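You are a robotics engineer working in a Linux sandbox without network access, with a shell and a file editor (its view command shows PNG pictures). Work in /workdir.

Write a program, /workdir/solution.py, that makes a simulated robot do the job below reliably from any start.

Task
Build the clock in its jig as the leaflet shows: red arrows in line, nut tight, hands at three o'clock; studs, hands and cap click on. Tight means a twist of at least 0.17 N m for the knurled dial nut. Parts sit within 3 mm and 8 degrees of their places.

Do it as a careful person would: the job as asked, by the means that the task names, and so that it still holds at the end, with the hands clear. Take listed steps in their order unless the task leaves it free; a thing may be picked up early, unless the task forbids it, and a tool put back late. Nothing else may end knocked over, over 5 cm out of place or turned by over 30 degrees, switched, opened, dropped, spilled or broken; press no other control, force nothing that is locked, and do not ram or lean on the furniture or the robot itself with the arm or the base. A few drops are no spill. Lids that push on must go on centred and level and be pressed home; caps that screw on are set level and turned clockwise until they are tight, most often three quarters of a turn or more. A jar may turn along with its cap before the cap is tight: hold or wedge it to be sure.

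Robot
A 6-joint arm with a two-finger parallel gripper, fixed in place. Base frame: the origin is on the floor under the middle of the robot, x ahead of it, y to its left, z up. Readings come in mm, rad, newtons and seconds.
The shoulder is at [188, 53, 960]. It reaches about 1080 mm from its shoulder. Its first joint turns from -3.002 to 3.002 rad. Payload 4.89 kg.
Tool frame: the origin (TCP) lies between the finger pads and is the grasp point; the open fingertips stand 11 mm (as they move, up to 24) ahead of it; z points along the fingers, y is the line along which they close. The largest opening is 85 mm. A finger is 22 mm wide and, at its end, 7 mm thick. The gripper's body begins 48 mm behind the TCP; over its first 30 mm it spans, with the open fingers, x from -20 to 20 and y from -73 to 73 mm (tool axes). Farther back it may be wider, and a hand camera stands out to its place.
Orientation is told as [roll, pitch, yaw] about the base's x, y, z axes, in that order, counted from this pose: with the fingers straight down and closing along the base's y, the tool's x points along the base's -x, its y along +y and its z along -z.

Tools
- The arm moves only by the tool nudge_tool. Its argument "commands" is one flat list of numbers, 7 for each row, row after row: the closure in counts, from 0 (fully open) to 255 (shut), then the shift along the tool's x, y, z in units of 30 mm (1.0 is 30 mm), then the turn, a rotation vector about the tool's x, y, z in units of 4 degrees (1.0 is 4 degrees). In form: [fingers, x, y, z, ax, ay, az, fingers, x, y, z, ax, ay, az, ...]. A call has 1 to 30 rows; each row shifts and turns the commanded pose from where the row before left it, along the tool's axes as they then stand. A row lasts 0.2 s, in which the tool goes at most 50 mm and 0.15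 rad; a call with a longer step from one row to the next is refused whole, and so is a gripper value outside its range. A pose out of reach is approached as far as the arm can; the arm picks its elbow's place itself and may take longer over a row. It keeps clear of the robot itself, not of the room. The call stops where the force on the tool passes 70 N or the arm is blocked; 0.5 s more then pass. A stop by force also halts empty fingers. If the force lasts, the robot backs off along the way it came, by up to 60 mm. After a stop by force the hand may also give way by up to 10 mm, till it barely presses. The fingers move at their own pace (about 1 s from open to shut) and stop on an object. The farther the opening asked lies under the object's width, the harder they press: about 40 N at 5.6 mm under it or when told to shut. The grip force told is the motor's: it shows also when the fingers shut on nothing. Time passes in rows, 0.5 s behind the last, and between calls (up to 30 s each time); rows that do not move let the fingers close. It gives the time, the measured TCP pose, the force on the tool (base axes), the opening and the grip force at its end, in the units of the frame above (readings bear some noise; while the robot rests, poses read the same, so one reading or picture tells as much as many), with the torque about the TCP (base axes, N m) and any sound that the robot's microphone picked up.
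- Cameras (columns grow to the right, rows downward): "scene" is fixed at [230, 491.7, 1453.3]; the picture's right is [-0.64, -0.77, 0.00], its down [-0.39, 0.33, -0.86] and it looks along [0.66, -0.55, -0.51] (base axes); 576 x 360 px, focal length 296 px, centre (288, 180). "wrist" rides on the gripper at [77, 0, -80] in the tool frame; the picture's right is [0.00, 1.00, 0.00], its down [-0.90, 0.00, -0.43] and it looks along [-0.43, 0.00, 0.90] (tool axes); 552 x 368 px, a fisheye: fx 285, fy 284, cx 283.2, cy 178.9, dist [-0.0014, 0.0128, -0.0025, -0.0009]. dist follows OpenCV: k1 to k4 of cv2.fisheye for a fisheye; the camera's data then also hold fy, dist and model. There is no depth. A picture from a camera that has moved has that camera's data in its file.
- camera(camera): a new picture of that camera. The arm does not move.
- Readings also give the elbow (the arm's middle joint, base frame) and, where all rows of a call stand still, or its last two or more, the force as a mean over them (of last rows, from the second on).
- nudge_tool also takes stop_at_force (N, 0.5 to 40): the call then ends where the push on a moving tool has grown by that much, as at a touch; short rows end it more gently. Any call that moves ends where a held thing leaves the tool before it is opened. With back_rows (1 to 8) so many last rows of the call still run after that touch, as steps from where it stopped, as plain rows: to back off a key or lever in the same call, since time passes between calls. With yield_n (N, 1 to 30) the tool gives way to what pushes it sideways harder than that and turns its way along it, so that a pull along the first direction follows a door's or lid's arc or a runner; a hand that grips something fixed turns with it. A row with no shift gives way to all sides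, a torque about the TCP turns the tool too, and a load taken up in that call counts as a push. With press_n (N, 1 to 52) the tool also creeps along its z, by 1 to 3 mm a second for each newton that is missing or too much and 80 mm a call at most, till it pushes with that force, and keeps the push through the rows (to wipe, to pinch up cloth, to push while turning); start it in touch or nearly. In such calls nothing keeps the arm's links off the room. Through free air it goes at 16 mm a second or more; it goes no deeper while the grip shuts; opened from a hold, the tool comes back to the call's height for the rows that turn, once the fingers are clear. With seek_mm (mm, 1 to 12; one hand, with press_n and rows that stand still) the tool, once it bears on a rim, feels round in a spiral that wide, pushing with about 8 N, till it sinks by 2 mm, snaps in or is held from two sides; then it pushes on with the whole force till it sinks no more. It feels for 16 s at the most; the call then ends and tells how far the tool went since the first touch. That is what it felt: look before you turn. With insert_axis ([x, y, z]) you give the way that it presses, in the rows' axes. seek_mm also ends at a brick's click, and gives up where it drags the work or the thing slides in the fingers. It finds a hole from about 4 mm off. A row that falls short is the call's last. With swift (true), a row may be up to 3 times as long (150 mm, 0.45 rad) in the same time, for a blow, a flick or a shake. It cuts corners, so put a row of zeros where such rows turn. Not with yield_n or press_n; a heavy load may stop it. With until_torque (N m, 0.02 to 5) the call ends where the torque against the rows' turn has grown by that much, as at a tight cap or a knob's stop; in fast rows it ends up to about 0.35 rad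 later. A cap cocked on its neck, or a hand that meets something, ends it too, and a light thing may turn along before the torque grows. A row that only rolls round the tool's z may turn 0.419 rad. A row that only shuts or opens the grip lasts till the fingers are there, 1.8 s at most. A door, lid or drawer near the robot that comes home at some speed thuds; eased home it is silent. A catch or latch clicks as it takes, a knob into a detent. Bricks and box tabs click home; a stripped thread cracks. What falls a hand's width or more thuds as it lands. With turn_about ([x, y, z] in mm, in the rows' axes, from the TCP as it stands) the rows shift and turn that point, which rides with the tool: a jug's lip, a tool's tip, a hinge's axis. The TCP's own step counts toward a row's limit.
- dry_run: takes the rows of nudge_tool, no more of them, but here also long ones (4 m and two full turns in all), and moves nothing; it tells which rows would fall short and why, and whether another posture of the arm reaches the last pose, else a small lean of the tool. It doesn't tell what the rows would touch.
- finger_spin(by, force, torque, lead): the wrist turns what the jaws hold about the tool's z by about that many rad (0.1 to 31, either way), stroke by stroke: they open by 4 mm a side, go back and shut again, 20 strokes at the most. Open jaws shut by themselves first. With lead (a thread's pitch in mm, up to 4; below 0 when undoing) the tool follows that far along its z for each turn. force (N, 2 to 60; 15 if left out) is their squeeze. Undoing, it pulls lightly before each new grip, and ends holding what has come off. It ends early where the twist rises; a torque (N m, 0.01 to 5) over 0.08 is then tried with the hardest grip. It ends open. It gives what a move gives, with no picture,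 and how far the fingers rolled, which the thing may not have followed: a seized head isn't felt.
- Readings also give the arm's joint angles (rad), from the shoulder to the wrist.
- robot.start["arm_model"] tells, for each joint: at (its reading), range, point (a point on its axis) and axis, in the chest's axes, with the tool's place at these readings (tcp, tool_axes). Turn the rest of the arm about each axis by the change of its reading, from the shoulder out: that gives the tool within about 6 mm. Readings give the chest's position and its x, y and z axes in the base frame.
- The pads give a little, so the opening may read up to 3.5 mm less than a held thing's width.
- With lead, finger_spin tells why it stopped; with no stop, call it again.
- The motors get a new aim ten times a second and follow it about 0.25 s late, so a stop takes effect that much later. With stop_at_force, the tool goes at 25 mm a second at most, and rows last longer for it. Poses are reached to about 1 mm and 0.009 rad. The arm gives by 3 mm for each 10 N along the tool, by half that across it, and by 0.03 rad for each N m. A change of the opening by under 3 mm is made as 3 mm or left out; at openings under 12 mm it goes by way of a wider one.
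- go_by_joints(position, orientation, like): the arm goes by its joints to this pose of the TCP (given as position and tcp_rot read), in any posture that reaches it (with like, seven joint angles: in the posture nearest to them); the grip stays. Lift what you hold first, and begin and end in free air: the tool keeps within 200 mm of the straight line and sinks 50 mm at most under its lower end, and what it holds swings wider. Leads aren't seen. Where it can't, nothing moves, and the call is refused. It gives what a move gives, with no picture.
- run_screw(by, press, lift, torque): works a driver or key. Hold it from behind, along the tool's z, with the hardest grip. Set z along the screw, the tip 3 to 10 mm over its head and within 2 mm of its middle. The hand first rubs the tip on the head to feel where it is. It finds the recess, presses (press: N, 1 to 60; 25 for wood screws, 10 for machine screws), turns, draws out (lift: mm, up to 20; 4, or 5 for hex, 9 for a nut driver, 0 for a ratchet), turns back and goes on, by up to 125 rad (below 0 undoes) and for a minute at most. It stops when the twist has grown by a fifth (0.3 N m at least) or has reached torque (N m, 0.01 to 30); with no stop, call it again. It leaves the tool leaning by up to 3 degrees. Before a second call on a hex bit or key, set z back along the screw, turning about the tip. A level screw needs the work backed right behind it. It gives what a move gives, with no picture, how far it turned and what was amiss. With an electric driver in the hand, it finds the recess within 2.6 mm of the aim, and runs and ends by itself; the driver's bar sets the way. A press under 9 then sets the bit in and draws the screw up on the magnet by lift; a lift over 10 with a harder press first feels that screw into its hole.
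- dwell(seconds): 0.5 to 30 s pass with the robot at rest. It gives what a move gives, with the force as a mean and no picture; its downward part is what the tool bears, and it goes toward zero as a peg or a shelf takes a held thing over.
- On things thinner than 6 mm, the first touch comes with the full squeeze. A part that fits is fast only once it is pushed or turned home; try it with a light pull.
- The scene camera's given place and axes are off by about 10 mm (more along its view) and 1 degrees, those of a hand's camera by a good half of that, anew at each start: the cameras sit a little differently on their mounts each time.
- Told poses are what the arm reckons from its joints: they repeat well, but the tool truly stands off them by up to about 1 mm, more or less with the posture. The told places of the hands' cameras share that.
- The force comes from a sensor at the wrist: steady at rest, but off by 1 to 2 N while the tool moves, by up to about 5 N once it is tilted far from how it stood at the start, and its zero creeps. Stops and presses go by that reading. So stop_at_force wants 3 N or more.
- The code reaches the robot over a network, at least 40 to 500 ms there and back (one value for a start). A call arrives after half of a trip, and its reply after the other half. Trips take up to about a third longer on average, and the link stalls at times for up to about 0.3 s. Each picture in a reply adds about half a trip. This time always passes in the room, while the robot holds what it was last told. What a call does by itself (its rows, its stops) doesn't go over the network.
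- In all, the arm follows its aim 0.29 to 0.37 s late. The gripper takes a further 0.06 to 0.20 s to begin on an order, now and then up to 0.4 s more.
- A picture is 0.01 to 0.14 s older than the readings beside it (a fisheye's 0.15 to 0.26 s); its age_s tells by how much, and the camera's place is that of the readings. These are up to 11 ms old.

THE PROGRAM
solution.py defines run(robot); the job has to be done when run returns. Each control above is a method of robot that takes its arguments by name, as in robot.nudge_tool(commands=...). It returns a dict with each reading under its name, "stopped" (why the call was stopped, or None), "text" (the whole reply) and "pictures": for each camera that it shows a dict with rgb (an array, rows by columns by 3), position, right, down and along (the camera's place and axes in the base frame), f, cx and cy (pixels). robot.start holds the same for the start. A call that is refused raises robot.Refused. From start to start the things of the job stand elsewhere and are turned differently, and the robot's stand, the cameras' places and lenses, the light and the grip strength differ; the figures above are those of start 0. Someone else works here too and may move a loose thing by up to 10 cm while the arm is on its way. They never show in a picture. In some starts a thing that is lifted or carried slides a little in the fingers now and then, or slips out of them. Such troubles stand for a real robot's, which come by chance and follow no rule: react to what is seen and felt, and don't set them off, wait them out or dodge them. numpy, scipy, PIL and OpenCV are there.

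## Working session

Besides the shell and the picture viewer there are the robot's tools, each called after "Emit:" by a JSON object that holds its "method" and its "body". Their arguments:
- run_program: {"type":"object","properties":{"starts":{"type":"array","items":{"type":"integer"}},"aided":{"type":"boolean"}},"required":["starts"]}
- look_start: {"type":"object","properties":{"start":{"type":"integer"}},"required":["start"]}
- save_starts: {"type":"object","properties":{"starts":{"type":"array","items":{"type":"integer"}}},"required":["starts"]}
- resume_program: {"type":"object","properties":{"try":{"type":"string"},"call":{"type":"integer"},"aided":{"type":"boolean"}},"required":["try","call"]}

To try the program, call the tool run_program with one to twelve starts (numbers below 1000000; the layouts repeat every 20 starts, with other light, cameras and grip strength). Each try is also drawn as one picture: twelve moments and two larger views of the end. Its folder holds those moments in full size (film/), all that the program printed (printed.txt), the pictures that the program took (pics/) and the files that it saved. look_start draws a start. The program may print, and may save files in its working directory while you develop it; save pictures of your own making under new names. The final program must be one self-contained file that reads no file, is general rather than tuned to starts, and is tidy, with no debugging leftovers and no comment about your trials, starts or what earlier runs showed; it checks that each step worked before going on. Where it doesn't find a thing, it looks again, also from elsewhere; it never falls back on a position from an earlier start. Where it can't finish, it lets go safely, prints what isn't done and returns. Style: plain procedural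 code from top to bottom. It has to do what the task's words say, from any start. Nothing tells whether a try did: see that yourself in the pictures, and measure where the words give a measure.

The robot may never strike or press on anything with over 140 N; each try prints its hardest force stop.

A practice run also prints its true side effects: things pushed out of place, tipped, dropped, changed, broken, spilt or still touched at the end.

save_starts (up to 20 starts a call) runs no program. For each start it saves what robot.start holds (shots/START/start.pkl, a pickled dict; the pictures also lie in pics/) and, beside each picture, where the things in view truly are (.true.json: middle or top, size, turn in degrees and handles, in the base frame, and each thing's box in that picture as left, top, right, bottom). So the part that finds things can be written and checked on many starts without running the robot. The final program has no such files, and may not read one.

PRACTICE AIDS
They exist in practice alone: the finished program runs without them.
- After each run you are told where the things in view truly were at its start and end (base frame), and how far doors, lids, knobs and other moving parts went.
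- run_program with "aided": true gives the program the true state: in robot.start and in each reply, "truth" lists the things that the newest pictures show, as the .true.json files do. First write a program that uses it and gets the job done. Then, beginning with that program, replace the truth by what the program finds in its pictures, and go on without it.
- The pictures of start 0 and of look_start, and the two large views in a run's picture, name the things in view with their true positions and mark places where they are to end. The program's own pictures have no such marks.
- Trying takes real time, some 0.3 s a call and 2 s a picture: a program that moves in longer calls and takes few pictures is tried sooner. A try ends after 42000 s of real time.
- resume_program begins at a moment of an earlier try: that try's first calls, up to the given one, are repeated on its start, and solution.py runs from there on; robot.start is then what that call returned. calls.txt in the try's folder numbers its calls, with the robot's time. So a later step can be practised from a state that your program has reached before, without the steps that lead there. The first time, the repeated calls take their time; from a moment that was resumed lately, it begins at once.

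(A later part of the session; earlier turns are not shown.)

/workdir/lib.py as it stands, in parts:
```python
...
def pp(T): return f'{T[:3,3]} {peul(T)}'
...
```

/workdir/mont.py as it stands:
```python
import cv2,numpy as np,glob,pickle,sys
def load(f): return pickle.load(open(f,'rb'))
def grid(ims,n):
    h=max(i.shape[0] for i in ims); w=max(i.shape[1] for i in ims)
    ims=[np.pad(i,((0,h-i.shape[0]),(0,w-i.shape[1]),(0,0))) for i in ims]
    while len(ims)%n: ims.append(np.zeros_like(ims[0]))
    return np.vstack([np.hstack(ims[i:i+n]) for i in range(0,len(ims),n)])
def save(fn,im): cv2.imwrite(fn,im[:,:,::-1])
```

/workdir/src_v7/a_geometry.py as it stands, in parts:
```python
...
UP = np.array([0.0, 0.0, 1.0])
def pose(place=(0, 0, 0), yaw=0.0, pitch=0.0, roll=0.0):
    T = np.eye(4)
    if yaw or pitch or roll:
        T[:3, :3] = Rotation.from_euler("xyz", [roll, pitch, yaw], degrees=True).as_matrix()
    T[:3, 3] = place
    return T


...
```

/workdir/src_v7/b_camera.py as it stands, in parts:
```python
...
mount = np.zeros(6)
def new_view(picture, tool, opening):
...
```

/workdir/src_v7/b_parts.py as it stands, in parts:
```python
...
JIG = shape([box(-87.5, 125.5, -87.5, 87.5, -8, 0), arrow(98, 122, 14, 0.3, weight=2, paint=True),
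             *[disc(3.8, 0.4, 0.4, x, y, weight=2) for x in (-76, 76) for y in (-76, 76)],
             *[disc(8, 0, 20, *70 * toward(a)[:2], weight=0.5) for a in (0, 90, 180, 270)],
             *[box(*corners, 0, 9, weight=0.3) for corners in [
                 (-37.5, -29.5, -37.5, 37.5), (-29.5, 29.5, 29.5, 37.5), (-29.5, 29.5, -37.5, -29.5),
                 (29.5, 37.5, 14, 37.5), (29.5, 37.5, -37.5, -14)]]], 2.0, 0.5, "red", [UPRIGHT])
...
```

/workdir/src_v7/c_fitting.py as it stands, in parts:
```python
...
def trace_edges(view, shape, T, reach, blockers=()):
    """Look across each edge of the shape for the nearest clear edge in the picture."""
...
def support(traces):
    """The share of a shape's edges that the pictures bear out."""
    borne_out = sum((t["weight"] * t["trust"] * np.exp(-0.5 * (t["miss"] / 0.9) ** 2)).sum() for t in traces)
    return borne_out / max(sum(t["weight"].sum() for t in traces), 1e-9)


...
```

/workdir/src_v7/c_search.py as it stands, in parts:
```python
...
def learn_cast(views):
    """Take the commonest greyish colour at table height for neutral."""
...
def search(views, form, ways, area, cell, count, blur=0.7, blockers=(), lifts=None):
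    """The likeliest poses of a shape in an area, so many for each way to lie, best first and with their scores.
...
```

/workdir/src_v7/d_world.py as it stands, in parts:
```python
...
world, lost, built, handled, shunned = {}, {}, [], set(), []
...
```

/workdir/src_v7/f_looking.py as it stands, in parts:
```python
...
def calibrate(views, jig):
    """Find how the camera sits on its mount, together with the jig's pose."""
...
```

View /tmp/a.png

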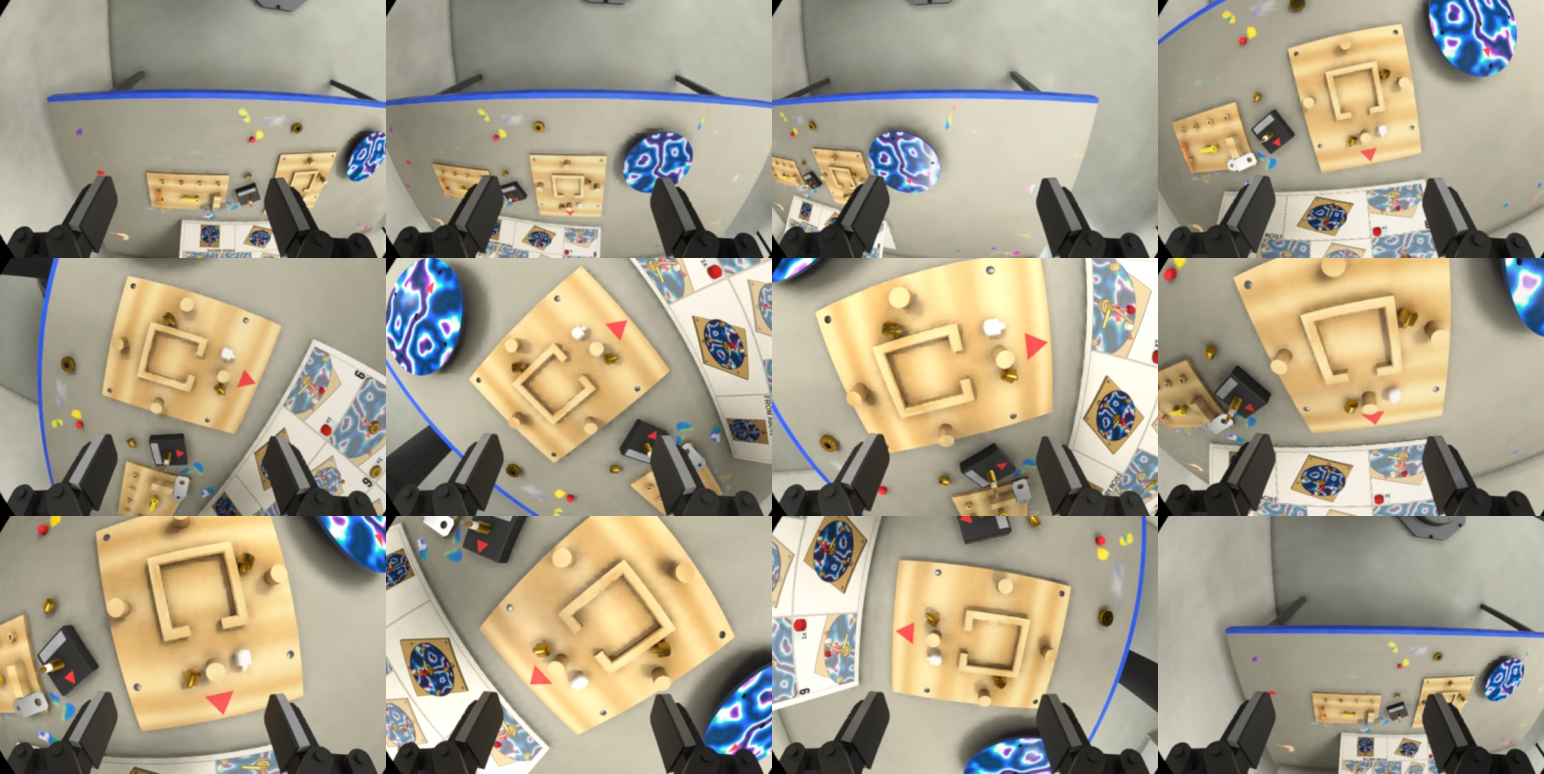

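```bash
cd /workdir && cat src/b_camera.py src/c_fitting.py
```

```text
# ---------------------------------------------------------------- the wrist camera

# How the camera truly sits against its told place: three shifts and three turns.
mount = np.zeros(6)


def new_view(picture, tool, opening):
    left, _, right = np.linalg.svd(np.array([picture["right"], picture["down"], picture["along"]], float).T)
    told = np.eye(4)
    told[:3, :3] = left @ right
    told[:3, 3] = picture["position"]
    rgb = np.asarray(picture["rgb"], np.uint8)
    smooth = cv2.GaussianBlur(rgb.astype(np.float32), (0, 0), 0.6)
    return dict(rgb=rgb, smooth=smooth, told=told, tool=tool, opening=opening,
                focal=np.array([picture["f"], picture["fy"]]), dist=np.array(picture["dist"]),
                centre=np.array([picture["cx"], picture["cy"]]))


def camera_pose(view, error=None):
    return view["told"] @ stepped(np.eye(4), mount if error is None else error)


def eye_of(view):
    return camera_pose(view)[:3, 3]


def project(view, points, error=None):
    q = carry(inverse(camera_pose(view, error)), points)
    off_axis = np.hypot(q[..., 0], q[..., 1]) + 1e-9
    angle = np.arctan2(off_axis, q[..., 2])
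    bent = angle * np.polyval(np.r_[view["dist"][::-1], 1], np.minimum(angle, 1.6) ** 2)
    return q[..., :2] * (bent / off_axis)[..., None] * view["focal"] + view["centre"]


def sample(image, pixels):
    pixels = pixels.astype(np.float32)
    return cv2.remap(image, pixels[..., 0], pixels[..., 1], cv2.INTER_LINEAR, borderMode=cv2.BORDER_REPLICATE)


@lru_cache(maxsize=64)
def gripper_solids(opening, margin=0.0):
    """The fingers, their links and the body, in the tool's frame."""
    half, tip = opening / 2, fingertip(opening)
    parts = []
    for side in (0, 180):
        # Outlines are given in the tool's y and z and are drawn out along its x.
        frame = pose(yaw=side) @ pose(yaw=90, roll=90)
        pad = [(half, tip + margin), (half, tip - 38), (half + 8 + margin, tip - 38),
               (half + 8 + margin, tip + margin)]
        back = [(half + 6, tip - 6), (half + 6, tip - 40), (half + 24 + margin, tip - 40), (half + 9 + margin, tip - 6)]
        links = [(half, tip - 36), (4, -85), (70, -95), (max(66, half + 34), tip - 58), (half + 24, tip - 36)]
        parts += [solid(pad, -11 - margin, 11 + margin, frame=frame), solid(back, -9 - margin, 9 + margin, frame=frame),
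                  solid(links, -20 - margin, 20 + margin, frame=frame)]
    return parts + [box(-24, 24, -40, 40, -90, -46)]


def fingertip(opening):
    """How far the fingertips stand ahead of the TCP."""
    return 11 + np.sqrt(57.5 ** 2 - (opening / 2 - 5.6) ** 2) - 44.1


def in_sight(view, points, margin=1.5):
    """Which points lie inside the picture and not behind the gripper."""
    pixels = project(view, points)
    rows, columns = view["rgb"].shape[:2]
    inside = (pixels > 3).all(axis=1) & (pixels < [columns - 4, rows - 4]).all(axis=1)
    inside &= np.linalg.norm(pixels - view["centre"], axis=1) < 300
    to_tool = inverse(view["tool"])
    return inside & ~hidden(gripper_solids(view["opening"], margin), carry(to_tool, points),
                            carry(to_tool, eye_of(view)))
# ---------------------------------------------------------------- matching shapes to pictures


def edge_strength(step, colour, level, shading):
    """How strongly a step between two colours speaks for an edge.

    A change of hue counts in full. A change of brightness, which may be a shadow, counts by the share `shading`.
    """
    hue = np.cross(step, colour) / level ** 2
    return np.concatenate([hue, shading * step.sum(axis=-1, keepdims=True) / (np.sqrt(3) * level)], axis=-1)


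def trace_edges(view, shape, T, reach, blockers=()):
    """Look across each edge of the shape for the nearest clear edge in the picture."""
    eye = eye_of(view)
    distance = np.linalg.norm(eye - T[:3, 3])
    local, along, weight = edge_points(shape["solids"], carry(inverse(T), eye), max(distance / 140, shape["spacing"]))
    points = carry(T, local)
    keep = in_sight(view, points) & ~hidden(blockers, points, eye)
    seen = weight[keep].sum() / max(weight.sum(), 1e-9)
    if keep.sum() < 4:
        return None
    local, along, weight, points = local[keep], along[keep], weight[keep], points[keep]
    pixels = project(view, points)
    tangent = project(view, carry(T, local + 0.1 * along)) - pixels
    weight = weight * np.linalg.norm(tangent, axis=1) * 10
    across = unit(tangent)[:, ::-1] * [1, -1]
    offsets = np.arange(-reach - 1.5, reach + 1.6, 0.5)
    line = pixels[:, None] + across[:, None] * offsets[None, :, None]
    sideways = unit(tangent)[:, None] * 0.8
    before, after = sample(view["smooth"], line - sideways), sample(view["smooth"], line + sideways)
    colours = (before + after) / 2
    level = np.linalg.norm(colours, axis=2).mean(axis=1)[:, None, None] + 30
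    strength, crosswise = (np.linalg.norm(edge_strength(step, colours[:, 2:-2], level, shape["shading"]), axis=2)
                           for step in (colours[:, 4:] - colours[:, :-4], (after - before)[:, 2:-2] * 1.25))
    offsets = offsets[2:-2]
    left, centre, right = strength[:, :-2], strength[:, 1:-1], strength[:, 2:]
    clear = (centre >= left) & (centre >= right) & (centre > 1.3 * crosswise[:, 1:-1])
    merit = clear * np.sqrt(centre) * np.exp(-0.5 * (offsets[1:-1] / (0.8 * reach)) ** 2)
    row, best = np.arange(len(pixels)), merit.argmax(axis=1)
    bend = (2 * centre - left - right)[row, best] + 1e-9
    offset = offsets[1:-1][best] + 0.25 * np.clip((right - left)[row, best] / bend, -1, 1)
    peak = (centre * clear)[row, best]
    return dict(view=view, local=local, across=across, target=pixels + across * offset[:, None], miss=offset,
                weight=weight, trust=peak ** 2 / (peak ** 2 + 0.03 ** 2), seen=seen)


def edge_misses(traces, T, error=None):
    return np.concatenate([np.sum((project(t["view"], carry(T, t["local"]), error) - t["target"]) * t["across"], axis=1)
                           for t in traces])


def solve_robustly(misses, start, weight, prior, spread, scale):
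    """Gauss-Newton steps on misses(x) in pixels, with outliers weighed down and x held near the prior."""
    x = start.copy()
    nudges = np.diag(np.minimum(spread, 1.0) * 1e-3)
    for _ in range(3):
        now = misses(x)
        slopes = np.stack([(misses(x + n) - now) / n.sum() for n in nudges], axis=1)
        w = weight / (1 + (now / scale) ** 2) ** 2
        hold = np.diag(1 / spread ** 2)
        x -= np.linalg.solve(slopes.T @ (slopes * w[:, None]) + hold, slopes.T @ (w * now) + hold @ (x - prior))
    return x


def support(traces):
    """The share of a shape's edges that the pictures bear out."""
    borne_out = sum((t["weight"] * t["trust"] * np.exp(-0.5 * (t["miss"] / 0.9) ** 2)).sum() for t in traces)
    return borne_out / max(sum(t["weight"].sum() for t in traces), 1e-9)


def fit(views, shape, T, spread, reaches=(5, 3, 2, 2), blockers=(), axes=np.eye(3)):
    """Refine a pose. spread: how far it may be off, in mm and degrees, along and about the axes.

    Returns the pose, the share of its edges in sight that is borne out, and the share that is in sight.
    """
    def moved(x):
        turn = axes @ x[3:]
        return stepped(T, np.r_[axes @ x[:3], turn - shape["turned"] * (turn @ T[:3, 2]) * T[:3, 2]])

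    spread = np.array(spread, float) * [1, 1, 1, *[np.pi / 180] * 3]
    step, traces = np.zeros(6), []
    for reach in (*reaches, None):
        traces = [t for t in (trace_edges(v, shape, moved(step), reach or 2, blockers) for v in views) if t]
        if not traces or reach is None:
            break
        weight = np.concatenate([t["weight"] * t["trust"] for t in traces]) / 4
        step = solve_robustly(lambda x: edge_misses(traces, moved(x)), step, weight, 0 * step, spread, 0.5 * reach)
    return moved(step), support(traces), max((t["seen"] for t in traces), default=0.0)
```

```bash
cd /workdir && cat > pics.py <<'E'
"""views from the pics folder of an unaided run"""
from lib import *
import json
CAMT=np.eye(4); CAMT[:3,0]=[0,1,0]; CAMT[:3,1]=[-0.9034,0,-0.4287]; CAMT[:3,2]=[-0.4287,0,0.9034]; CAMT[:3,3]=[77,0,-80.5]
def pv(d,n,op=85.2):
    f=f'/workdir/runs/{d}/pics/{n:03d}_wrist'
    p=json.load(open(f+'.json')); p['rgb']=cv2.imread(f+'.png')[:,:,::-1].copy()
    v=new_view(p,np.eye(4),op); v['tool']=v['told']@np.linalg.inv(CAMT); v['call']=n; return v
def pn(d):
    return sorted(int(f.split('_')[0]) for f in os.listdir(f'/workdir/runs/{d}/pics') if f.endswith('wrist.png'))
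E
cat > tcal.py <<'E'
from pics import *
import sys,lib
for d in sys.argv[1:]:
    ns=pn(d)[1:12]
    vs=[pv(d,n) for n in ns]; views,near=vs[:3],vs[3:]
    learn_cast(views); world.clear(); mount[:]=0
    jig = search(views, JIG, [(pose(8 * UP), 8, range(-12, 13, 4))], (380, 1060, -560, 300), 2.5, 1, blur=2)[0][0]
    j2,q=calibrate(near+views,jig)
    per=[support([t]) for t in (trace_edges(v,JIG,j2,2) for v in near+views) if t]
    print(d,pp(j2),'q=%.3f'%q,mount[:3],np.degrees(mount[3:]),np.array(per),flush=True)
E
python3 tcal.py 042_start32{0..9} 037_start27{0..9} 038_start26{0..9}
```

```text
042_start320 [ 710.43 -199.71  748.74] [ 0.  -0.1  0.1] q=0.771 [0.48 1.75 6.43] [ 0.09 -0.22  0.19] [0.79 0.81 0.79 0.81 0.77 0.75 0.76 0.79 0.74 0.72 0.58]
042_start321 [659.9  -99.23 748.16] [ 0.1 -0.   0.1] q=0.769 [6.24 1.04 6.26] [ 0.08  0.22 -0.03] [0.81 0.81 0.8  0.77 0.78 0.8  0.77 0.79 0.62 0.71 0.61]
042_start322 [ 560.05 -150.28  748.6 ] [-0. -0.  0.] q=0.790 [  4.95   0.03 -13.47] [-0.03  0.62 -0.18] [0.83 0.82 0.83 0.83 0.73 0.8  0.78 0.8  0.78 0.75 0.7 ]
042_start323 [ 709.71 -199.72  748.25] [-0. -0.  0.] q=0.765 [ 6.97 -1.58  1.16] [-0.3  -0.33  0.32] [0.8  0.79 0.79 0.79 0.73 0.8  0.77 0.79 0.59 0.7  0.67]
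042_start324 [659.35 -99.11 748.28] [ 0.1 -0.   0. ] q=0.792 [ 0.87  3.59 12.3 ] [-0.22  0.64  0.12] [0.83 0.83 0.82 0.76 0.79 0.82 0.79 0.83 0.66 0.76 0.66]
042_start325 [609.34 -50.55 748.01] [ 0.   0.  -0.1] q=0.809 [-3.8  -2.38  6.99] [-0.69 -0.04  0.29] [0.86 0.85 0.84 0.83 0.73 0.83 0.82 0.85 0.7  0.76 0.71]
042_start326 [ 781.12 -155.12  748.08] [ 0.  -0.1 -1. ] q=0.129 [ -3.22 -20.05   6.93] [-4.11  0.61  0.98] [0.17 0.18 0.13 0.11 0.09 0.09 0.16 0.06 0.15 0.23 0.26]
042_start327 [ 709.59 -199.8   748.83] [-0.  -0.   0.1] q=0.792 [ 3.58 -4.19 -1.27] [-0.6   0.77 -0.11] [0.83 0.82 0.84 0.81 0.72 0.81 0.8  0.81 0.75 0.75 0.64]
042_start328 [709.51 -50.3  748.55] [ 0.1  0.  -0. ] q=0.835 [-1.48 -2.91  5.38] [ 0.4  -0.03 -0.66] [0.87 0.84 0.85 0.85 0.81 0.84 0.82 0.85 0.8  0.81 0.82]
042_start329 [ 760.18 -200.1   748.34] [-0.  0.  0.] q=0.819 [ 2.21  3.62 -3.06] [-1.15  0.31  0.21] [0.87 0.84 0.86 0.85 0.71 0.84 0.82 0.86 0.67 0.77 0.81]
037_start270 [ 559.88 -150.39  748.81] [0.1 0.  0. ] q=0.828 [-2.04  3.57 -7.29] [-0.36  0.28 -0.28] [0.88 0.85 0.86 0.86 0.74 0.85 0.83 0.85 0.8  0.8  0.77]
037_start271 [ 660.22 -199.74  748.41] [ 0. -0.  0.] q=0.776 [-1.32  1.94 11.02] [-0.17 -0.09 -0.29] [0.8  0.81 0.81 0.81 0.77 0.81 0.78 0.79 0.68 0.68 0.59]
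037_start272 [ 709.74 -199.76  748.57] [-0.  0.  0.] q=0.760 [-3.09  5.47  8.74] [-0.74  0.02  0.22] [0.81 0.79 0.8  0.79 0.7  0.8  0.75 0.79 0.57 0.71 0.59]
037_start273 [ 710.53 -199.96  748.72] [-0.  -0.1 -0. ] q=0.824 [-3.38 -2.19 -1.  ] [-0.53  0.14 -0.35] [0.87 0.85 0.86 0.84 0.78 0.84 0.82 0.85 0.68 0.78 0.76]
037_start274 [612.06 -98.21 748.52] [ 0.3 -0.1 -5.8] q=0.422 [ 2.56 -6.69  3.49] [0.15 0.37 5.69] [0.79 0.67 0.5  0.49 0.32 0.77 0.3  0.31 0.16 0.26 0.2 ]
037_start275 [ 709.89 -249.22  748.36] [ 0.1 -0.   0. ] q=0.794 [3.68 1.19 6.59] [0.05 0.26 0.17] [0.82 0.82 0.84 0.78 0.8  0.82 0.78 0.8  0.72 0.71 0.71]
037_start276 [610.1  -49.81 748.64] [0.1 0.  0.1] q=0.738 [-2.    0.57  0.48] [0.05 0.46 0.18] [0.77 0.77 0.79 0.78 0.68 0.75 0.73 0.79 0.64 0.65 0.63]
037_start277 [ 659.92 -199.7   748.93] [-0.   0.1  0. ] q=0.812 [-2.15  2.21 10.01] [-0.64 -0.23  0.23] [0.85 0.84 0.84 0.84 0.77 0.84 0.82 0.85 0.64 0.74 0.73]
037_start278 [ 709.24 -150.02  748.37] [ 0. -0.  0.] q=0.814 [-4.14 -2.36 -0.17] [-0.18  0.4  -0.51] [0.82 0.83 0.85 0.84 0.75 0.84 0.81 0.83 0.76 0.79 0.72]
037_start279 [ 609.13 -199.48  748.66] [0.  0.1 0. ] q=0.765 [ -3.84   1.23 -11.68] [ 0.25 -0.34 -0.12] [0.79 0.81 0.8  0.8  0.68 0.81 0.79 0.81 0.68 0.71 0.59]
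038_start260 [ 710.33 -199.15  748.83] [ 0.1 -0.   0.1] q=0.838 [ 0.83 -1.24 -5.07] [-0.34  0.54  0.34] [0.87 0.86 0.87 0.86 0.77 0.87 0.82 0.84 0.81 0.83 0.75]
038_start261 [ 659.71 -100.02  748.15] [ 0.  0. -0.] q=0.805 [ 1.58  0.05 -7.24] [-0.15  0.34 -0.07] [0.87 0.84 0.82 0.84 0.71 0.83 0.81 0.85 0.72 0.73 0.72]
038_start262 [ 559.43 -149.3   748.56] [0.1 0.1 0.1] q=0.828 [ 3.52  1.33 -1.96] [-0.18 -0.24 -0.15] [0.87 0.83 0.85 0.84 0.77 0.84 0.82 0.85 0.78 0.82 0.81]
038_start263 [ 709.88 -199.34  748.32] [-0.  -0.   0.1] q=0.778 [-7.97 -4.07 11.87] [-0.02 -0.34 -0.07] [0.83 0.8  0.81 0.79 0.78 0.8  0.76 0.82 0.59 0.74 0.62]
038_start264 [659.63 -99.59 748.41] [0. 0. 0.] q=0.771 [-8.31 -2.5   8.04] [-0.66 -0.18  0.01] [0.81 0.79 0.81 0.82 0.69 0.8  0.78 0.82 0.66 0.66 0.72]
038_start265 [608.87 -49.8  748.48] [0.  0.1 0.1] q=0.776 [  2.46   0.77 -11.2 ] [-0.49  0.39 -0.04] [0.81 0.81 0.83 0.81 0.68 0.81 0.8  0.81 0.67 0.72 0.68]
038_start266 [ 759.59 -149.7   748.73] [ 0.  -0.1  0. ] q=0.770 [-2.41  3.4   2.55] [-0.5   0.35 -0.21] [0.82 0.8  0.79 0.79 0.69 0.78 0.77 0.81 0.68 0.72 0.67]
038_start267 [ 709.8  -199.92  748.29] [ 0. -0.  0.] q=0.799 [5.36 3.32 0.79] [ 0.02 -0.32 -0.22] [0.82 0.83 0.85 0.83 0.74 0.82 0.76 0.83 0.64 0.79 0.73]
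038_start268 [710.19 -49.86 748.26] [ 0.  -0.   0.1] q=0.791 [ 1.14 -2.52  3.21] [ 0.05  0.2  -0.18] [0.82 0.82 0.83 0.81 0.78 0.79 0.78 0.83 0.68 0.74 0.69]
038_start269 [ 759.92 -199.73  749.  ] [ 0. -0.  0.] q=0.786 [ 2.27  6.15 -1.37] [0.16 0.31 0.3 ] [0.82 0.81 0.82 0.8  0.75 0.81 0.78 0.81 0.73 0.7  0.6 ]
```

```bash
cd /workdir && cat > tcal2.py <<'E'
from pics import *
import sys,lib
for d in sys.argv[1:]:
    ns=pn(d)[1:12]
    vs=[pv(d,n) for n in ns]; views,near=vs[:3],vs[3:]
    learn_cast(views); world.clear(); mount[:]=0
    r = search(views, JIG, [(pose(8 * UP), 8, range(-12, 13, 4))], (380, 1060, -560, 300), 2.5, 1, blur=2)
    jig=r[0][0]
    print(d,'first',pp(jig),r[0][1])
    x,y=jig[:2,3]
    t=time.time()
    r = search(near[:3], JIG, [(pose(8 * UP), 8, range(-12, 13, 2))], (x-200,x+200,y-200,y+200), 2, 1, blur=2)
    print('   near',pp(r[0][0]),r[0][1],time.time()-t)
    for g in (jig,r[0][0]):
        mount[:]=0; t=time.time()
        j2,q=calibrate(near+views,g)
        print('    ',pp(j2),'q=%.3f'%q,mount[:3],np.degrees(mount[3:]),time.time()-t,flush=True)
E
python3 tcal2.py 042_start326 037_start274 042_start322 038_start263; cat src/c_search.py
```

```text
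042_start326 first [ 780.  -162.5  748. ] [0. 0. 0.] 0.5906379
   near [ 758.  -154.5  748. ] [0. 0. 0.] 0.8625471 0.2689499855041504
     [ 781.12 -155.12  748.08] [ 0.  -0.1 -1. ] q=0.129 [ -3.22 -20.05   6.93] [-4.11  0.61  0.98] 0.8166124820709229
     [ 759.17 -150.35  747.92] [0. 0. 0.] q=0.795 [ 3.4  -4.71 12.84] [ 0.38  0.45 -0.48] 0.7580387592315674
037_start274 first [ 622.5 -110.   748. ] [0. 0. 0.] 0.88392925
   near [ 602.5 -106.   748. ] [0. 0. 0.] 0.67179114 0.2531449794769287
     [612.06 -98.21 748.52] [ 0.3 -0.1 -5.8] q=0.422 [ 2.56 -6.69  3.49] [0.15 0.37 5.69] 0.7726268768310547
     [ 610.21 -100.07  748.38] [ 0. -0.  0.] q=0.758 [ 2.37 -8.26  3.4 ] [ 0.1   0.82 -0.13] 0.809215784072876
042_start322 first [ 560. -160.  748.] [0. 0. 0.] 0.6865921
   near [ 552. -154.  748.] [0. 0. 2.] 0.8050294 0.24808239936828613
     [ 560.05 -150.28  748.6 ] [-0. -0.  0.] q=0.790 [  4.95   0.03 -13.47] [-0.03  0.62 -0.18] 0.7919378280639648
     [ 560.05 -150.28  748.6 ] [-0. -0.  0.] q=0.790 [  4.95   0.03 -13.47] [-0.03  0.62 -0.18] 0.8155720233917236
038_start263 first [ 720.  -192.5  748. ] [0. 0. 0.] 0.82786644
   near [ 720.  -200.5  748. ] [ 0.  0. -2.] 0.74805117 0.2557392120361328
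     [ 709.88 -199.34  748.32] [-0.  -0.   0.1] q=0.778 [-7.97 -4.07 11.87] [-0.02 -0.34 -0.07] 0.7707726955413818
     [ 709.88 -199.34  748.32] [-0.  -0.   0.1] q=0.778 [-7.97 -4.07 11.87] [-0.02 -0.34 -0.07] 0.7356398105621338
# ---------------------------------------------------------------- searching pictures for shapes

# The table's colour as this camera shows it.
cast = np.ones(3)


def free_pixels(view):
    """A mask of the picture without the gripper, the borders and the lens's dark corners."""
    if "free" not in view:
        mask = np.zeros(view["rgb"].shape[:2], np.uint8)
        cv2.circle(mask, tuple(int(c) for c in view["centre"]), 300, 1, -1)
        mask[:3], mask[-3:], mask[:, :3], mask[:, -3:] = 0, 0, 0, 0
        for part in gripper_solids(view["opening"], 3.0)[:-1]:
            outline = project(view, carry(view["tool"], part["corners"]))
            cv2.fillConvexPoly(mask, cv2.convexHull(outline.astype(np.int32)), 0)
        view["free"] = mask
    return view["free"]


def learn_cast(views):
    """Take the commonest greyish colour at table height for neutral."""
    area = np.stack(np.meshgrid(np.arange(500, 800, 6.0), np.arange(-600, 350, 6.0), [TABLE]), axis=-1)[:, :, 0]
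    found = []
    for view in views:
        pixels = project(view, area)
        found.append(sample(view["rgb"], pixels)[sample(free_pixels(view), pixels) > 0])
    found = np.vstack(found).astype(float) + 1
    found /= found.mean(axis=1, keepdims=True)
    cast[:] = np.median(found[np.ptp(found, axis=1) < 0.45], axis=0)


# Each paint's hue, how far that may stray, and its least saturation.
HUES = dict(red=(358, 16, 0.35), orange=(22, 11, 0.35), brass=(42, 16, 0.35), yellow=(57, 16, 0.15), wood=(35, 25, 0.1),
            blue=(225, 60, 0.1))


def paint_map(view, paint):
    """How much each pixel looks like the paint, from 0 to 1."""
    balanced = np.minimum(view["rgb"] / cast, 255 / cast.max()) if paint == "yellow" else view["rgb"] / cast
    hue, saturation, value = cv2.split(cv2.cvtColor(balanced.astype(np.float32), cv2.COLOR_RGB2HSV))
    saturation = saturation * value / (value + 6)
    if paint in HUES:
        middle, width, least = HUES[paint]
        return np.exp(-(wrap(hue - middle) / width) ** 4) * np.clip((saturation - least) / 0.45, 0, 1)
    if paint == "steel":
        return np.clip((0.36 - saturation) / 0.14, 0, 1)
    if paint == "black":
        return np.clip(3 - 4 * value / np.median(value), 0, 1) * np.clip(2 - saturation / 0.25, 0, 1)
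    low = np.clip(value * (1 - saturation), 0, 255)
    usual = cv2.medianBlur(low[::4, ::4].astype(np.uint8), 25).astype(np.float32)
    usual = cv2.resize(usual, low.shape[::-1]) + 1
    lighter = np.clip((low - usual) / np.clip(0.5 * (255 - usual), 15, 0.4 * usual + 15), 0, 1)
    return lighter * np.clip(2 - saturation / 0.17, 0, 1)


def paint_at(view, paint, pixels):
    """The paint's map at these pixels. It is kept with the picture, in bytes."""
    if paint not in view:
        view[paint] = np.round(255 * paint_map(view, paint)).astype(np.uint8)
    return sample(view[paint], pixels).astype(np.float32) / 255


def top_maps(views, area, height, cell, form, blur, blockers):
    """The edges' doubled directions and the paint, seen from above at one height over the ground, from all views."""
    x0, x1, y0, y1 = area
    size = int((x1 - x0) / cell / 8) * 8, int((y1 - y0) / cell / 8) * 8
    xs, ys = (first + cell * (np.arange(0, count, 8) + 3.5) for first, count in zip((x0, y0), size))
    coarse = np.stack(np.meshgrid(xs, ys, [height], indexing="ij"), axis=-1)[:, :, 0]
    coarse[..., 2] += ground(coarse)
    total = np.zeros((*size, 4), np.float32)
    for view in views:
        rays = eye_of(view) - coarse
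        distance = np.linalg.norm(rays, axis=-1)
        worth = (rays[..., 2] / distance) ** 4 * (300 / distance) ** 3
        worth[worth > 0.004] *= ~hidden(blockers, coarse[worth > 0.004], eye_of(view))
        pixels, weight = (cv2.resize(a.astype(np.float32), size[::-1]) for a in (project(view, coarse), worth))
        weight *= cv2.erode(sample(free_pixels(view), pixels), np.ones((5, 5)))
        rows, columns = np.nonzero(weight > 0.004)
        if len(rows) == 0:
            continue
        window = np.s_[rows.min():rows.max() + 1, columns.min():columns.max() + 1]
        colour = cv2.GaussianBlur(sample(view["rgb"], pixels[window]).astype(np.float32), (0, 0), 0.8)
        level_of = np.linalg.norm(colour, axis=2, keepdims=True) + 30
        dx, dy = (edge_strength(cv2.Sobel(colour, -1, *order) / 4, colour, level_of, form["shading"])
                  for order in ((0, 1), (1, 0)))
        xx, yy, xy = (np.einsum("ijk,ijk->ij", a, b) for a, b in ((dx, dx), (dy, dy), (dx, dy)))
        strength = xx + yy + 0.035 ** 2
        # The table is as grey as steel, so for steel only the lack of its colour tells.
        paint = paint_at(view, form["paint"], pixels[window]) - (form["paint"] == "steel")
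        layers = np.dstack([(xx - yy) / strength, 2 * xy / strength, paint, np.ones_like(paint)])
        total[window] += layers * weight[window][..., None]
    *edges, paint = cv2.split(total[..., :3] / (total[..., 3:] + 0.004))
    return [cv2.GaussianBlur(layer, (0, 0), blur) * max(1.0, blur) for layer in edges] + [paint]


def top_template(form, T, cell, eye, height):
    """What top_maps would show of a shape that lies at the origin, in a picture taken from the eye."""
    def flat(points):
        rays = carry(T, points) - eye
        return (eye + rays * (height - eye[2]) / rays[:, 2:])[:, :2] / cell

    half = int(np.abs(flat(form["corners"])).max()) + 6
    points, along, weight = edge_points(form["solids"], carry(inverse(T), eye), cell / 2)
    along = flat(points + 0.01 * along) - flat(points)
    weight = weight * np.linalg.norm(along, axis=1)
    doubled = 2 * np.arctan2(along[:, 1], along[:, 0])
    template = np.zeros((2 * half + 1, 2 * half + 1, 3), np.float32)
    rows, columns = (np.round(flat(points)).astype(int) + half).T
    directions = -np.c_[np.cos(doubled), np.sin(doubled), 0 * doubled]
    np.add.at(template, (rows, columns), directions * weight[:, None] / weight.sum())
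    inside = np.zeros(template.shape[:2], np.uint8)
    for part in form["solids"]:
        if part["paint"]:
            outline = (flat(part["corners"])[:, ::-1] + half) * 16
            cv2.fillConvexPoly(inside, cv2.convexHull(outline.astype(np.int32)), 1, shift=4)
    around = cv2.dilate(inside, np.ones((9, 9))) - cv2.dilate(inside, np.ones((3, 3)))
    inside, around = inside / max(inside.sum(), 1), around / max(around.sum(), 1)
    template[..., 2] = inside * max(0.15, abs(T[2, 2])) / 2 if form["paint"] == "steel" else inside - around
    return template


def match(layers, template):
    return sum(cv2.filter2D(layer, -1, part, borderType=cv2.BORDER_CONSTANT)
               for layer, part in zip(layers, cv2.split(template)))


def scaled_about(image, point, scale):
    if scale == 1:
        return image
    return cv2.warpAffine(image, np.c_[scale * np.eye(2), (1 - scale) * point[::-1]], image.shape[::-1])


def search(views, form, ways, area, cell, count, blur=0.7, blockers=(), lifts=None):
    """The likeliest poses of a shape in an area, so many for each way to lie, best first and with their scores.

    A way is a pose on the ground at the origin, the height at which it shows best, and the yaws to try.
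    The pictures are matched as if all were taken from straight above. With lifts, the heights by which the shape
    may lie higher, each is matched from its own side; that holds in a small area only.
    """
    corner, centre = np.array([area[0], area[2], 0.0]), np.array([np.mean(area[:2]), np.mean(area[2:]), 0.0])
    centre[2] = ground(centre)
    groups = [([view], eye_of(view) - centre) for view in views] if lifts else [(views, 1e4 * UP)]
    maps, found = {}, []
    for lying, height, yaws in ways:
        if height not in maps:
            maps[height] = [top_maps(group, area, height, cell, form, blur, blockers) for group, _ in groups]
        trials, best, best_trial = list(product(yaws, lifts or [0])), -1.0, 0
        for number, (yaw, lift) in enumerate(trials):
            if lift == trials[0][1]:
                scores = [match(layers, top_template(form, pose(yaw=yaw) @ lying, cell, eye, height))
                          for layers, (_, eye) in zip(maps[height], groups)]
            score = sum(scaled_about(one, (eye + centre - corner)[:2] / cell, 1 - lift / (eye[2] - height))
                        for one, (_, eye) in zip(scores, groups)) / len(groups)
            best, best_trial = np.maximum(best, score), np.where(score > best, number, best_trial)
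        for _ in range(count):
            row, column = np.unravel_index(best.argmax(), best.shape)
            place, (yaw, lift) = corner + [row * cell, column * cell, 0], trials[best_trial[row, column]]
            found.append((pose(place + (ground(place) + lift) * UP, yaw) @ lying, best[row, column]))
            cv2.circle(best, (int(column), int(row)), int(max(0.5 * form["size"], 11) / cell), -1.0, -1)
    return sorted(found, key=lambda pair: -pair[1])


def paint_share(views, form, T, blockers=()):
    """How much of the shape's painted parts shows that paint."""
    inner = []
    for part in (part for part in form["solids"] if part["paint"]):
        corners = part["corners"]
        if form["paint"] == "steel":
            # Its sides mirror what is around it, so only the topmost face counts.
            face = np.argmax(part["normals"] @ T[2, :3])
            corners = corners[corners @ part["normals"][face] > part["offsets"][face] - 0.1]
        inner += [share * corners + (1 - share) * corners.mean(axis=0) for share in (0.3, 0.6)]
    points = carry(T, np.vstack(inner))
    total = weight = 1e-9
    for view in views:
        seen = points[in_sight(view, points) & ~hidden(blockers, points, eye_of(view))]
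        if len(seen):
            nearness = np.linalg.norm(eye_of(view) - T[:3, 3]) ** -2
            total += nearness * paint_at(view, form["paint"], project(view, seen)[None]).sum()
            weight += nearness * len(seen)
    return total / (weight + 1e-8)
```

```bash
cd /workdir && cat src/e_motion.py src/d_world.py
```

```text
# ---------------------------------------------------------------- moving the arm


class Setback(Exception):
    """A step did not go as it should."""


class DeadEnd(Setback):
    """Trying again would not help."""


def note(reply):
    arm["reply"] = reply
    arm["tool"] = hand_pose(reply["position"], *np.degrees(reply["tcp_rot"][::-1]))
    arm["wrist"] = 1 if reply["joint angles"][5] > 0 else -1
    arm["snapped"] |= "snap" in str(reply.get("heard"))
    return reply


def opening():
    return arm["reply"]["grip_width"]


def counts_for(width):
    return float(np.clip((85.2 - width) / 0.3341, 0, 255))


def raised(T, by):
    return shifted(T, by * UP)


def between(A, B, share):
    """A pose on the straight way from A to B. Wide turns go the way round that the last joint allows."""
    turn = wrist_roll(B) - wrist_roll(A)
    if angle_between(A, B) < 25 and abs(turn) < 180:
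        return stepped(A, np.r_[B[:3, 3] - A[:3, 3], turn_between(A, B)] * share)
    mixed = A + (B - A) * share
    return rolled_pose(mixed[:3, 3], unit(mixed[:3, 2]), wrist_roll(A) + turn * share)


def line_to(start, goal, step=35.0, turn=7.0):
    count = int(max(1, np.ceil(gap(start, goal) / step), np.ceil(angle_between(start, goal) / turn)))
    while True:
        poses = [between(start, goal, i / count) for i in range(count + 1)]
        if max(angle_between(A, B) for A, B in zip(poses, poses[1:])) < 1.15 * turn or count > 150:
            return poses[1:]
        count += 1 + count // 4


def rows_for(poses, counts):
    rows, last = [], arm["aim"]
    for T, closure in zip(poses, counts):
        step = inverse(last) @ T
        rows += [closure, *(step[:3, 3] / 30), *(Rotation.from_matrix(step[:3, :3]).as_rotvec(degrees=True) / 4)]
        last = T
    return [float(x) for x in rows]


def follow(robot, poses, counts=None, **options):
    """Send the tool through the poses, a row each. True if it got to the last one unhindered."""
    counts = np.broadcast_to(arm["counts"] if counts is None else counts, len(poses))
    for first in range(0, len(poses), 30):
        part = slice(first, first + 30)
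        reply = note(robot.nudge_tool(commands=rows_for(poses[part], counts[part]), **options))
        arm["aim"], arm["counts"] = poses[part][-1], counts[part][-1]
        hindered = reply["stopped"] or gap(arm["aim"], arm["tool"]) > 10 or angle_between(arm["aim"], arm["tool"]) > 4
        if hindered or "press_n" in options:
            arm["aim"] = arm["tool"]
            return not hindered
    return True


def go(robot, goal, step=35.0, turn=7.0, **options):
    return follow(robot, line_to(arm["aim"], goal, step, turn), **options)


def set_fingers(robot, width):
    if abs(counts_for(width) - arm["counts"]) > 1:
        follow(robot, [arm["aim"]] * 2, counts_for(width))


def rest(robot):
    return note(robot.dwell(seconds=0.5))


def route(start, goal):
    """Poses that lead from start to goal clear of everything: straight, or up, across and down."""
    width, load = opening(), arm["load"]
    wanted = min(10.0, room_along([start, goal], width, load) - 0.5)
    ways = [[goal]]
    lower, higher = sorted([start[2, 3], goal[2, 3]])
    for height in sorted({max(lower, h) for h in (higher, higher + 25, higher + 60, 920.0, 1000.0, 1100.0)}):
        over_start, over_goal = (raised(T, max(0.0, height - T[2, 3])) for T in (start, goal))
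        middle = (start[:3, 3] + goal[:3, 3]) / 2
        bearing = heading(middle - SHOULDER)
        ahead = -UP if arm["wrist"] > 0 else unit(toward(bearing) - UP / 2)
        place = SHOULDER * [1, 1, 0] + (540 + 100 * ahead[0]) * toward(bearing) + max(height, 880) * UP
        upright = rolled_pose(place, ahead, (wrist_roll(start) + wrist_roll(goal)) / 2)
        ways += [[over_start, over_goal, goal], [over_start, upright, over_goal, goal], [upright, goal]]
    for way in ways:
        poses = []
        for corner in way:
            last = poses[-1] if poses else start
            if gap(last, corner) + angle_between(last, corner) > 0.01:
                poses += line_to(last, corner) + [corner] * 2
        steps = list(zip([start] + poses, poses))
        passed = poses + [between(A, B, 0.5) for A, B in steps] + [goal]
        midway = [T for T in passed if min(gap(T, start), gap(T, goal)) > 45]
        if (all(angle_between(A, B) < 8.4 for A, B in steps) and room_along(passed, width, load) >= max(wanted, -20)
                and (wanted >= 10 or not midway or room_along(midway, width, load) >= 10)):
            return poses or [goal]
    return None


def travel(robot, goal):
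    poses = route(arm["aim"], goal)
    if poses is None or not follow(robot, poses):
        shunned.append(goal)
        raise Setback(f"the arm was stopped ({arm['reply']['stopped']})" if poses else "there is no clear way")


def fold_wrist(robot, side):
    """Bring the wrist to its usual side (1) or fold it over (-1), high up, by way of the fingers pointing left."""
    if arm["wrist"] == side:
        return
    centre = SHOULDER + [420, 0, 140]
    swing = -np.degrees(np.arcsin(SIDE_OFFSET / 420))
    ahead = unit(toward(swing + 90 - 25 * side) - 0.05 * UP)
    gate = rolled_pose(centre + HAND_LENGTH * ahead, ahead, 0)
    travel(robot, gate)
    beyond = turned_about(centre, UP, 50 * side) @ gate
    like = np.array(rest(robot)["joint angles"]) * [1, 1, 1, 1, 1, -1, 1]
    note(robot.go_by_joints(position=beyond[:3, 3].tolist(), orientation=told_angles(beyond), like=like.tolist()))
    arm["aim"] = arm["tool"]
    if arm["wrist"] != side:
        raise Setback("the wrist did not fold")


def look(robot):
    """A wrist picture of the arm at rest in free air, or barely touching."""
    rest(robot)
    view = new_view(robot.camera(camera="wrist")["pictures"]["wrist"], arm["tool"], opening())
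    # The camera's place is told more finely than the tool's, so the tool's is worked out from it.
    arm["offsets"].append(inverse(view["tool"]) @ view["told"])
    offset = pose(np.mean(arm["offsets"], axis=0)[:3, 3])
    offset[:3, :3] = Rotation.from_matrix(np.array(arm["offsets"])[:, :3, :3]).mean().as_matrix()
    arm["tool"] = view["tool"] = view["told"] @ inverse(offset)
    if gap(arm["aim"], arm["tool"]) > 1.5 or angle_between(arm["aim"], arm["tool"]) > 0.7:
        arm["aim"] = arm["tool"]
    return view
# ---------------------------------------------------------------- what stands where, and keeping clear of it

# world: the things whose poses are known; lost: where the others were last; built: the parts in the clock;
# handled: the parts that have been in the fingers, and so may have come to lie any way up;
# shunned: tool poses at which something has gone wrong.
world, lost, built, handled, shunned = {}, {}, [], set(), []


def placed(form, T):
    """A shape's solids at a pose."""
    solids = []
    for part in form["solids"]:
        normals, corners = part["normals"] @ T[:3, :3].T, carry(T, part["corners"])
        solids.append(dict(part, corners=corners, normals=normals, offsets=part["offsets"] + normals @ T[:3, 3],
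                           low=corners.min(axis=0), high=corners.max(axis=0)))
    return solids


def remember(name, form, T):
    solids = [part for part in placed(form, T) if not part["flat"]]
    world[name] = dict(form=form, pose=T, solids=solids, low=np.min([s["low"] for s in solids], axis=0),
                       high=np.max([s["high"] for s in solids], axis=0))


def forget(name):
    lost[name] = world.pop(name)["pose"]


def pose_of(name):
    return world[name]["pose"]


def ground(points):
    """The height of the table, or of the plate or dial on it, under the points."""
    level = np.full(np.shape(points)[:-1], TABLE)
    for name in {"jig", "board", "dial", "dial rest" if "dial" in built else "dial"} & set(world):
        plate = world[name]["solids"][0]
        over = (points @ plate["normals"][:-2].T < plate["offsets"][:-2]).all(axis=-1)
        level[over] = np.maximum(level[over], plate["corners"][len(plate["corners"]) // 2:, 2].mean())
    return level


def middle_of(name):
    return carry(pose_of(name), world[name]["form"]["middle"])


def solids_but(*names):
    return [s for name, thing in world.items() if name not in names for s in thing["solids"]]


def chain(start, end, count, mirror=((1, 1),)):
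    """Balls (x, y, z, radius) along a line, with their mirror images in x and y."""
    return np.vstack([np.linspace(start, end, count) * [sx, sy, 1, 1] for sx, sy in mirror])


@lru_cache(maxsize=None)
def hand_balls(width):
    """Balls that fill the gripper and its camera, in the tool's frame."""
    half, tip = width / 2, fingertip(width)
    both, four = ((1, 1), (1, -1)), ((1, 1), (1, -1), (-1, 1), (-1, -1))
    knuckle = (6, 53.5 + 11 * (width / 85) ** 2, -65 - 0.2 * max(width - 24, 0), 9)
    return np.vstack([
        *[chain((-10.5, half + y, tip - z, 0.5), (10.5, half + y, tip - z, 0.5), 7, both)
          for y, z in ((0.5, 0.5), (3.5, 0.5), (6.5, 0.5), (0.5, 4), (6.5, 4), (0.5, 8), (7, 8), (0.5, 13), (7, 13))],
        chain((7, half + 4, tip - 16, 4), (7, half + 4, tip - 36, 4), 4, four),
        chain((4, half + 6, tip - 15, 5), (4, half + 15, tip - 38, 10), 4, four),
        chain((6, half + 18, tip - 46, 9), knuckle, 4, four),
        chain(knuckle, (6, 32, -92, 10), 3, four),
        chain((12, half + 8, tip - 47, 8), (12, 14, -75, 8), 4, four),
        chain((0, 0, -70, 22), (0, 20, -72, 22), 2, both),
        [(*40 * toward(a)[:2], -88, 15) for a in range(0, 360, 45)],
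        chain((0, 0, -110, 46), (0, 0, -290, 52), 6),
        chain((82, 0, -91, 24), (50, 0, -110, 24), 3)])


def filling(form, T):
    """Small balls that fill a shape at a pose."""
    step = max(4.0, form["size"] / 7)
    low, high = form["corners"].min(axis=0), form["corners"].max(axis=0)
    sides = [np.linspace(a, b, int((b - a) / step) + 2) for a, b in zip(low, high)]
    grid = np.array(list(product(*sides)))
    depth = np.min([(grid @ s["normals"].T - s["offsets"]).max(axis=1) for s in form["solids"]], axis=0)
    return np.c_[carry(T, grid), np.ones(len(grid))][depth < step / 2]


def body_balls(T, width, load=()):
    """The hand, what it holds, the wrist and the forearm at a tool pose."""
    local = np.vstack([hand_balls(round(width)), np.reshape(load, (-1, 4))])
    posture = arm_posture(T[:3, 3], T[:3, 2])
    bend, end, elbow = posture["bend"], posture["forearm_end"], posture["elbow"]
    return np.vstack([np.c_[carry(T, local[:, :3]), local[:, 3]],
                      np.linspace([*posture["wrist"], 58], [*bend, 70], 3),
                      np.linspace([*bend, 70], [*end, 86], 3), np.linspace([*end, 70], [*elbow, 65], 5)])


def clearance(balls, but=(), enough=12.0, above=1):
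    """The least room between the balls and the known things. Room above a thing counts `above` times."""
    least = enough
    reach = balls[:, 3:] + enough
    lows, highs = balls[:, :3] - reach, balls[:, :3] + reach
    for name, thing in world.items():
        if name in but:
            continue
        near = balls[((highs > thing["low"]) & (lows < thing["high"])).all(axis=1)]
        for s in thing["solids"] if len(near) else ():
            rooms = near[:, :3] @ s["normals"].T - s["offsets"] - near[:, 3:]
            rooms[:, s["normals"][:, 2] > 0.95] *= above
            least = min(least, rooms.max(axis=1).min())
    return least


def room_along(poses, width, load=(), but=(), enough=12.0, above=1):
    """The least room that the arm has on its way through the poses; far below zero if one is out of reach."""
    if not all(within_reach(T) for T in poses):
        return -1000.0
    return clearance(np.vstack([body_balls(T, width, load) for T in poses]), but, enough, above)
```

```bash
cd /workdir && python3 - <<'E'
from pics import *
d='042_start326'
calls=[l.split() for l in open(f'runs/{d}/calls.txt')]
for n in pn(d):
    if 930<n<1090:
        v=pv(d,n); print(n,calls[n-1][1],v['tool'][:3,3].round(0),eul(v['tool']))
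E
```

```text
935 1785.5 [ 843. -133.  834.] [-0.  -4.  49.2]
938 1791.5 [ 837. -168.  834.] [ -0.1  -4.  -70.8]
942 1800.0 [ 828. -149.  834.] [ -0.1  -0.1 -10.7]
955 1820.1 [ 585. -520.  802.] [  0.1 -30.1 -49.2]
967 1841.6 [ 592. -441.  814.] [   0.3   -4.2 -148.2]
970 1847.5 [ 627. -443.  813.] [ -0.   -3.9 -38.3]
973 1856.0 [ 617. -411.  813.] [-0.1 -4.  71.6]
977 1863.0 [ 607. -425.  802.] [ -0.3  -8.2 -98.7]
983 1875.0 [ 607. -424.  811.] [  0.4  -8.1 -98.7]
986 1880.5 [ 751. -236.  817.] [  -0.4   81.6 -120.7]
989 1889.0 [ 751. -235.  802.] [   0.4   82.1 -119.4]
992 1894.6 [ 749. -236.  798.] [   0.4   82.1 -119.4]
995 1900.2 [ 749. -236.  798.] [  -0.4   81.6 -120.7]
1004 1918.0 [ 764. -239.  834.] [  0.1  -4.  -77.2]
1007 1921.7 [ 775. -205.  833.] [-0.1 -4.1 42.9]
1011 1925.5 [ 759. -220.  834.] [ -0.2  -0.4 -17.3]
1023 1940.1 [ 617. -311.  799.] [ 0.4 -8.1 16.2]
1029 1953.4 [ 618. -312.  812.] [-0.2 -8.4 16.8]
1036 1972.2 [ 764. -168.  837.] [  0.1  -4.1 -72.3]
1039 1977.8 [ 771. -136.  836.] [-0.1 -4.  47.7]
1042 1983.4 [ 651. -266.  894.] [ -0.2   4.8 -84.5]
1045 1993.1 [ 651. -266.  894.] [ 0.1  5.1 35.5]
1048 1998.7 [ 750. -128.  838.] [ 0.1 -4.  97.5]
1052 2005.4 [ 774. -153.  838.] [ -0.1  -4.  -12.3]
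1055 2016.5 [ 742. -167.  838.] [   0.1   -4.4 -122.3]
1058 2019.8 [ 771. -449.  814.] [   0.2   -4.  -140.8]
1061 2023.4 [ 809. -446.  812.] [ -0.3  -3.9 -30.9]
1064 2026.9 [ 794. -414.  813.] [ 0.  -4.1 78.9]
1067 2031.6 [ 626. -654.  912.] [ -0.1   0.2 -49.2]
1070 2035.1 [ 651. -500.  912.] [ -0.2  12.  -40.2]
1073 2038.5 [ 654. -317.  913.] [  0.   12.2 -28.2]
1076 2041.9 [ 656. -113.  913.] [  0.   12.3 -10.7]
1079 2045.2 [656. 113. 913.] [ 0.2 12.  10.8]
1082 2048.8 [869. 107. 912.] [-0.   0.2  7.8]
1085 2052.3 [ 868. -146.  913.] [ -0.1   0.1 -10.1]
1088 2055.7 [ 870. -322.  913.] [  0.1   0.1 -21.6]
```

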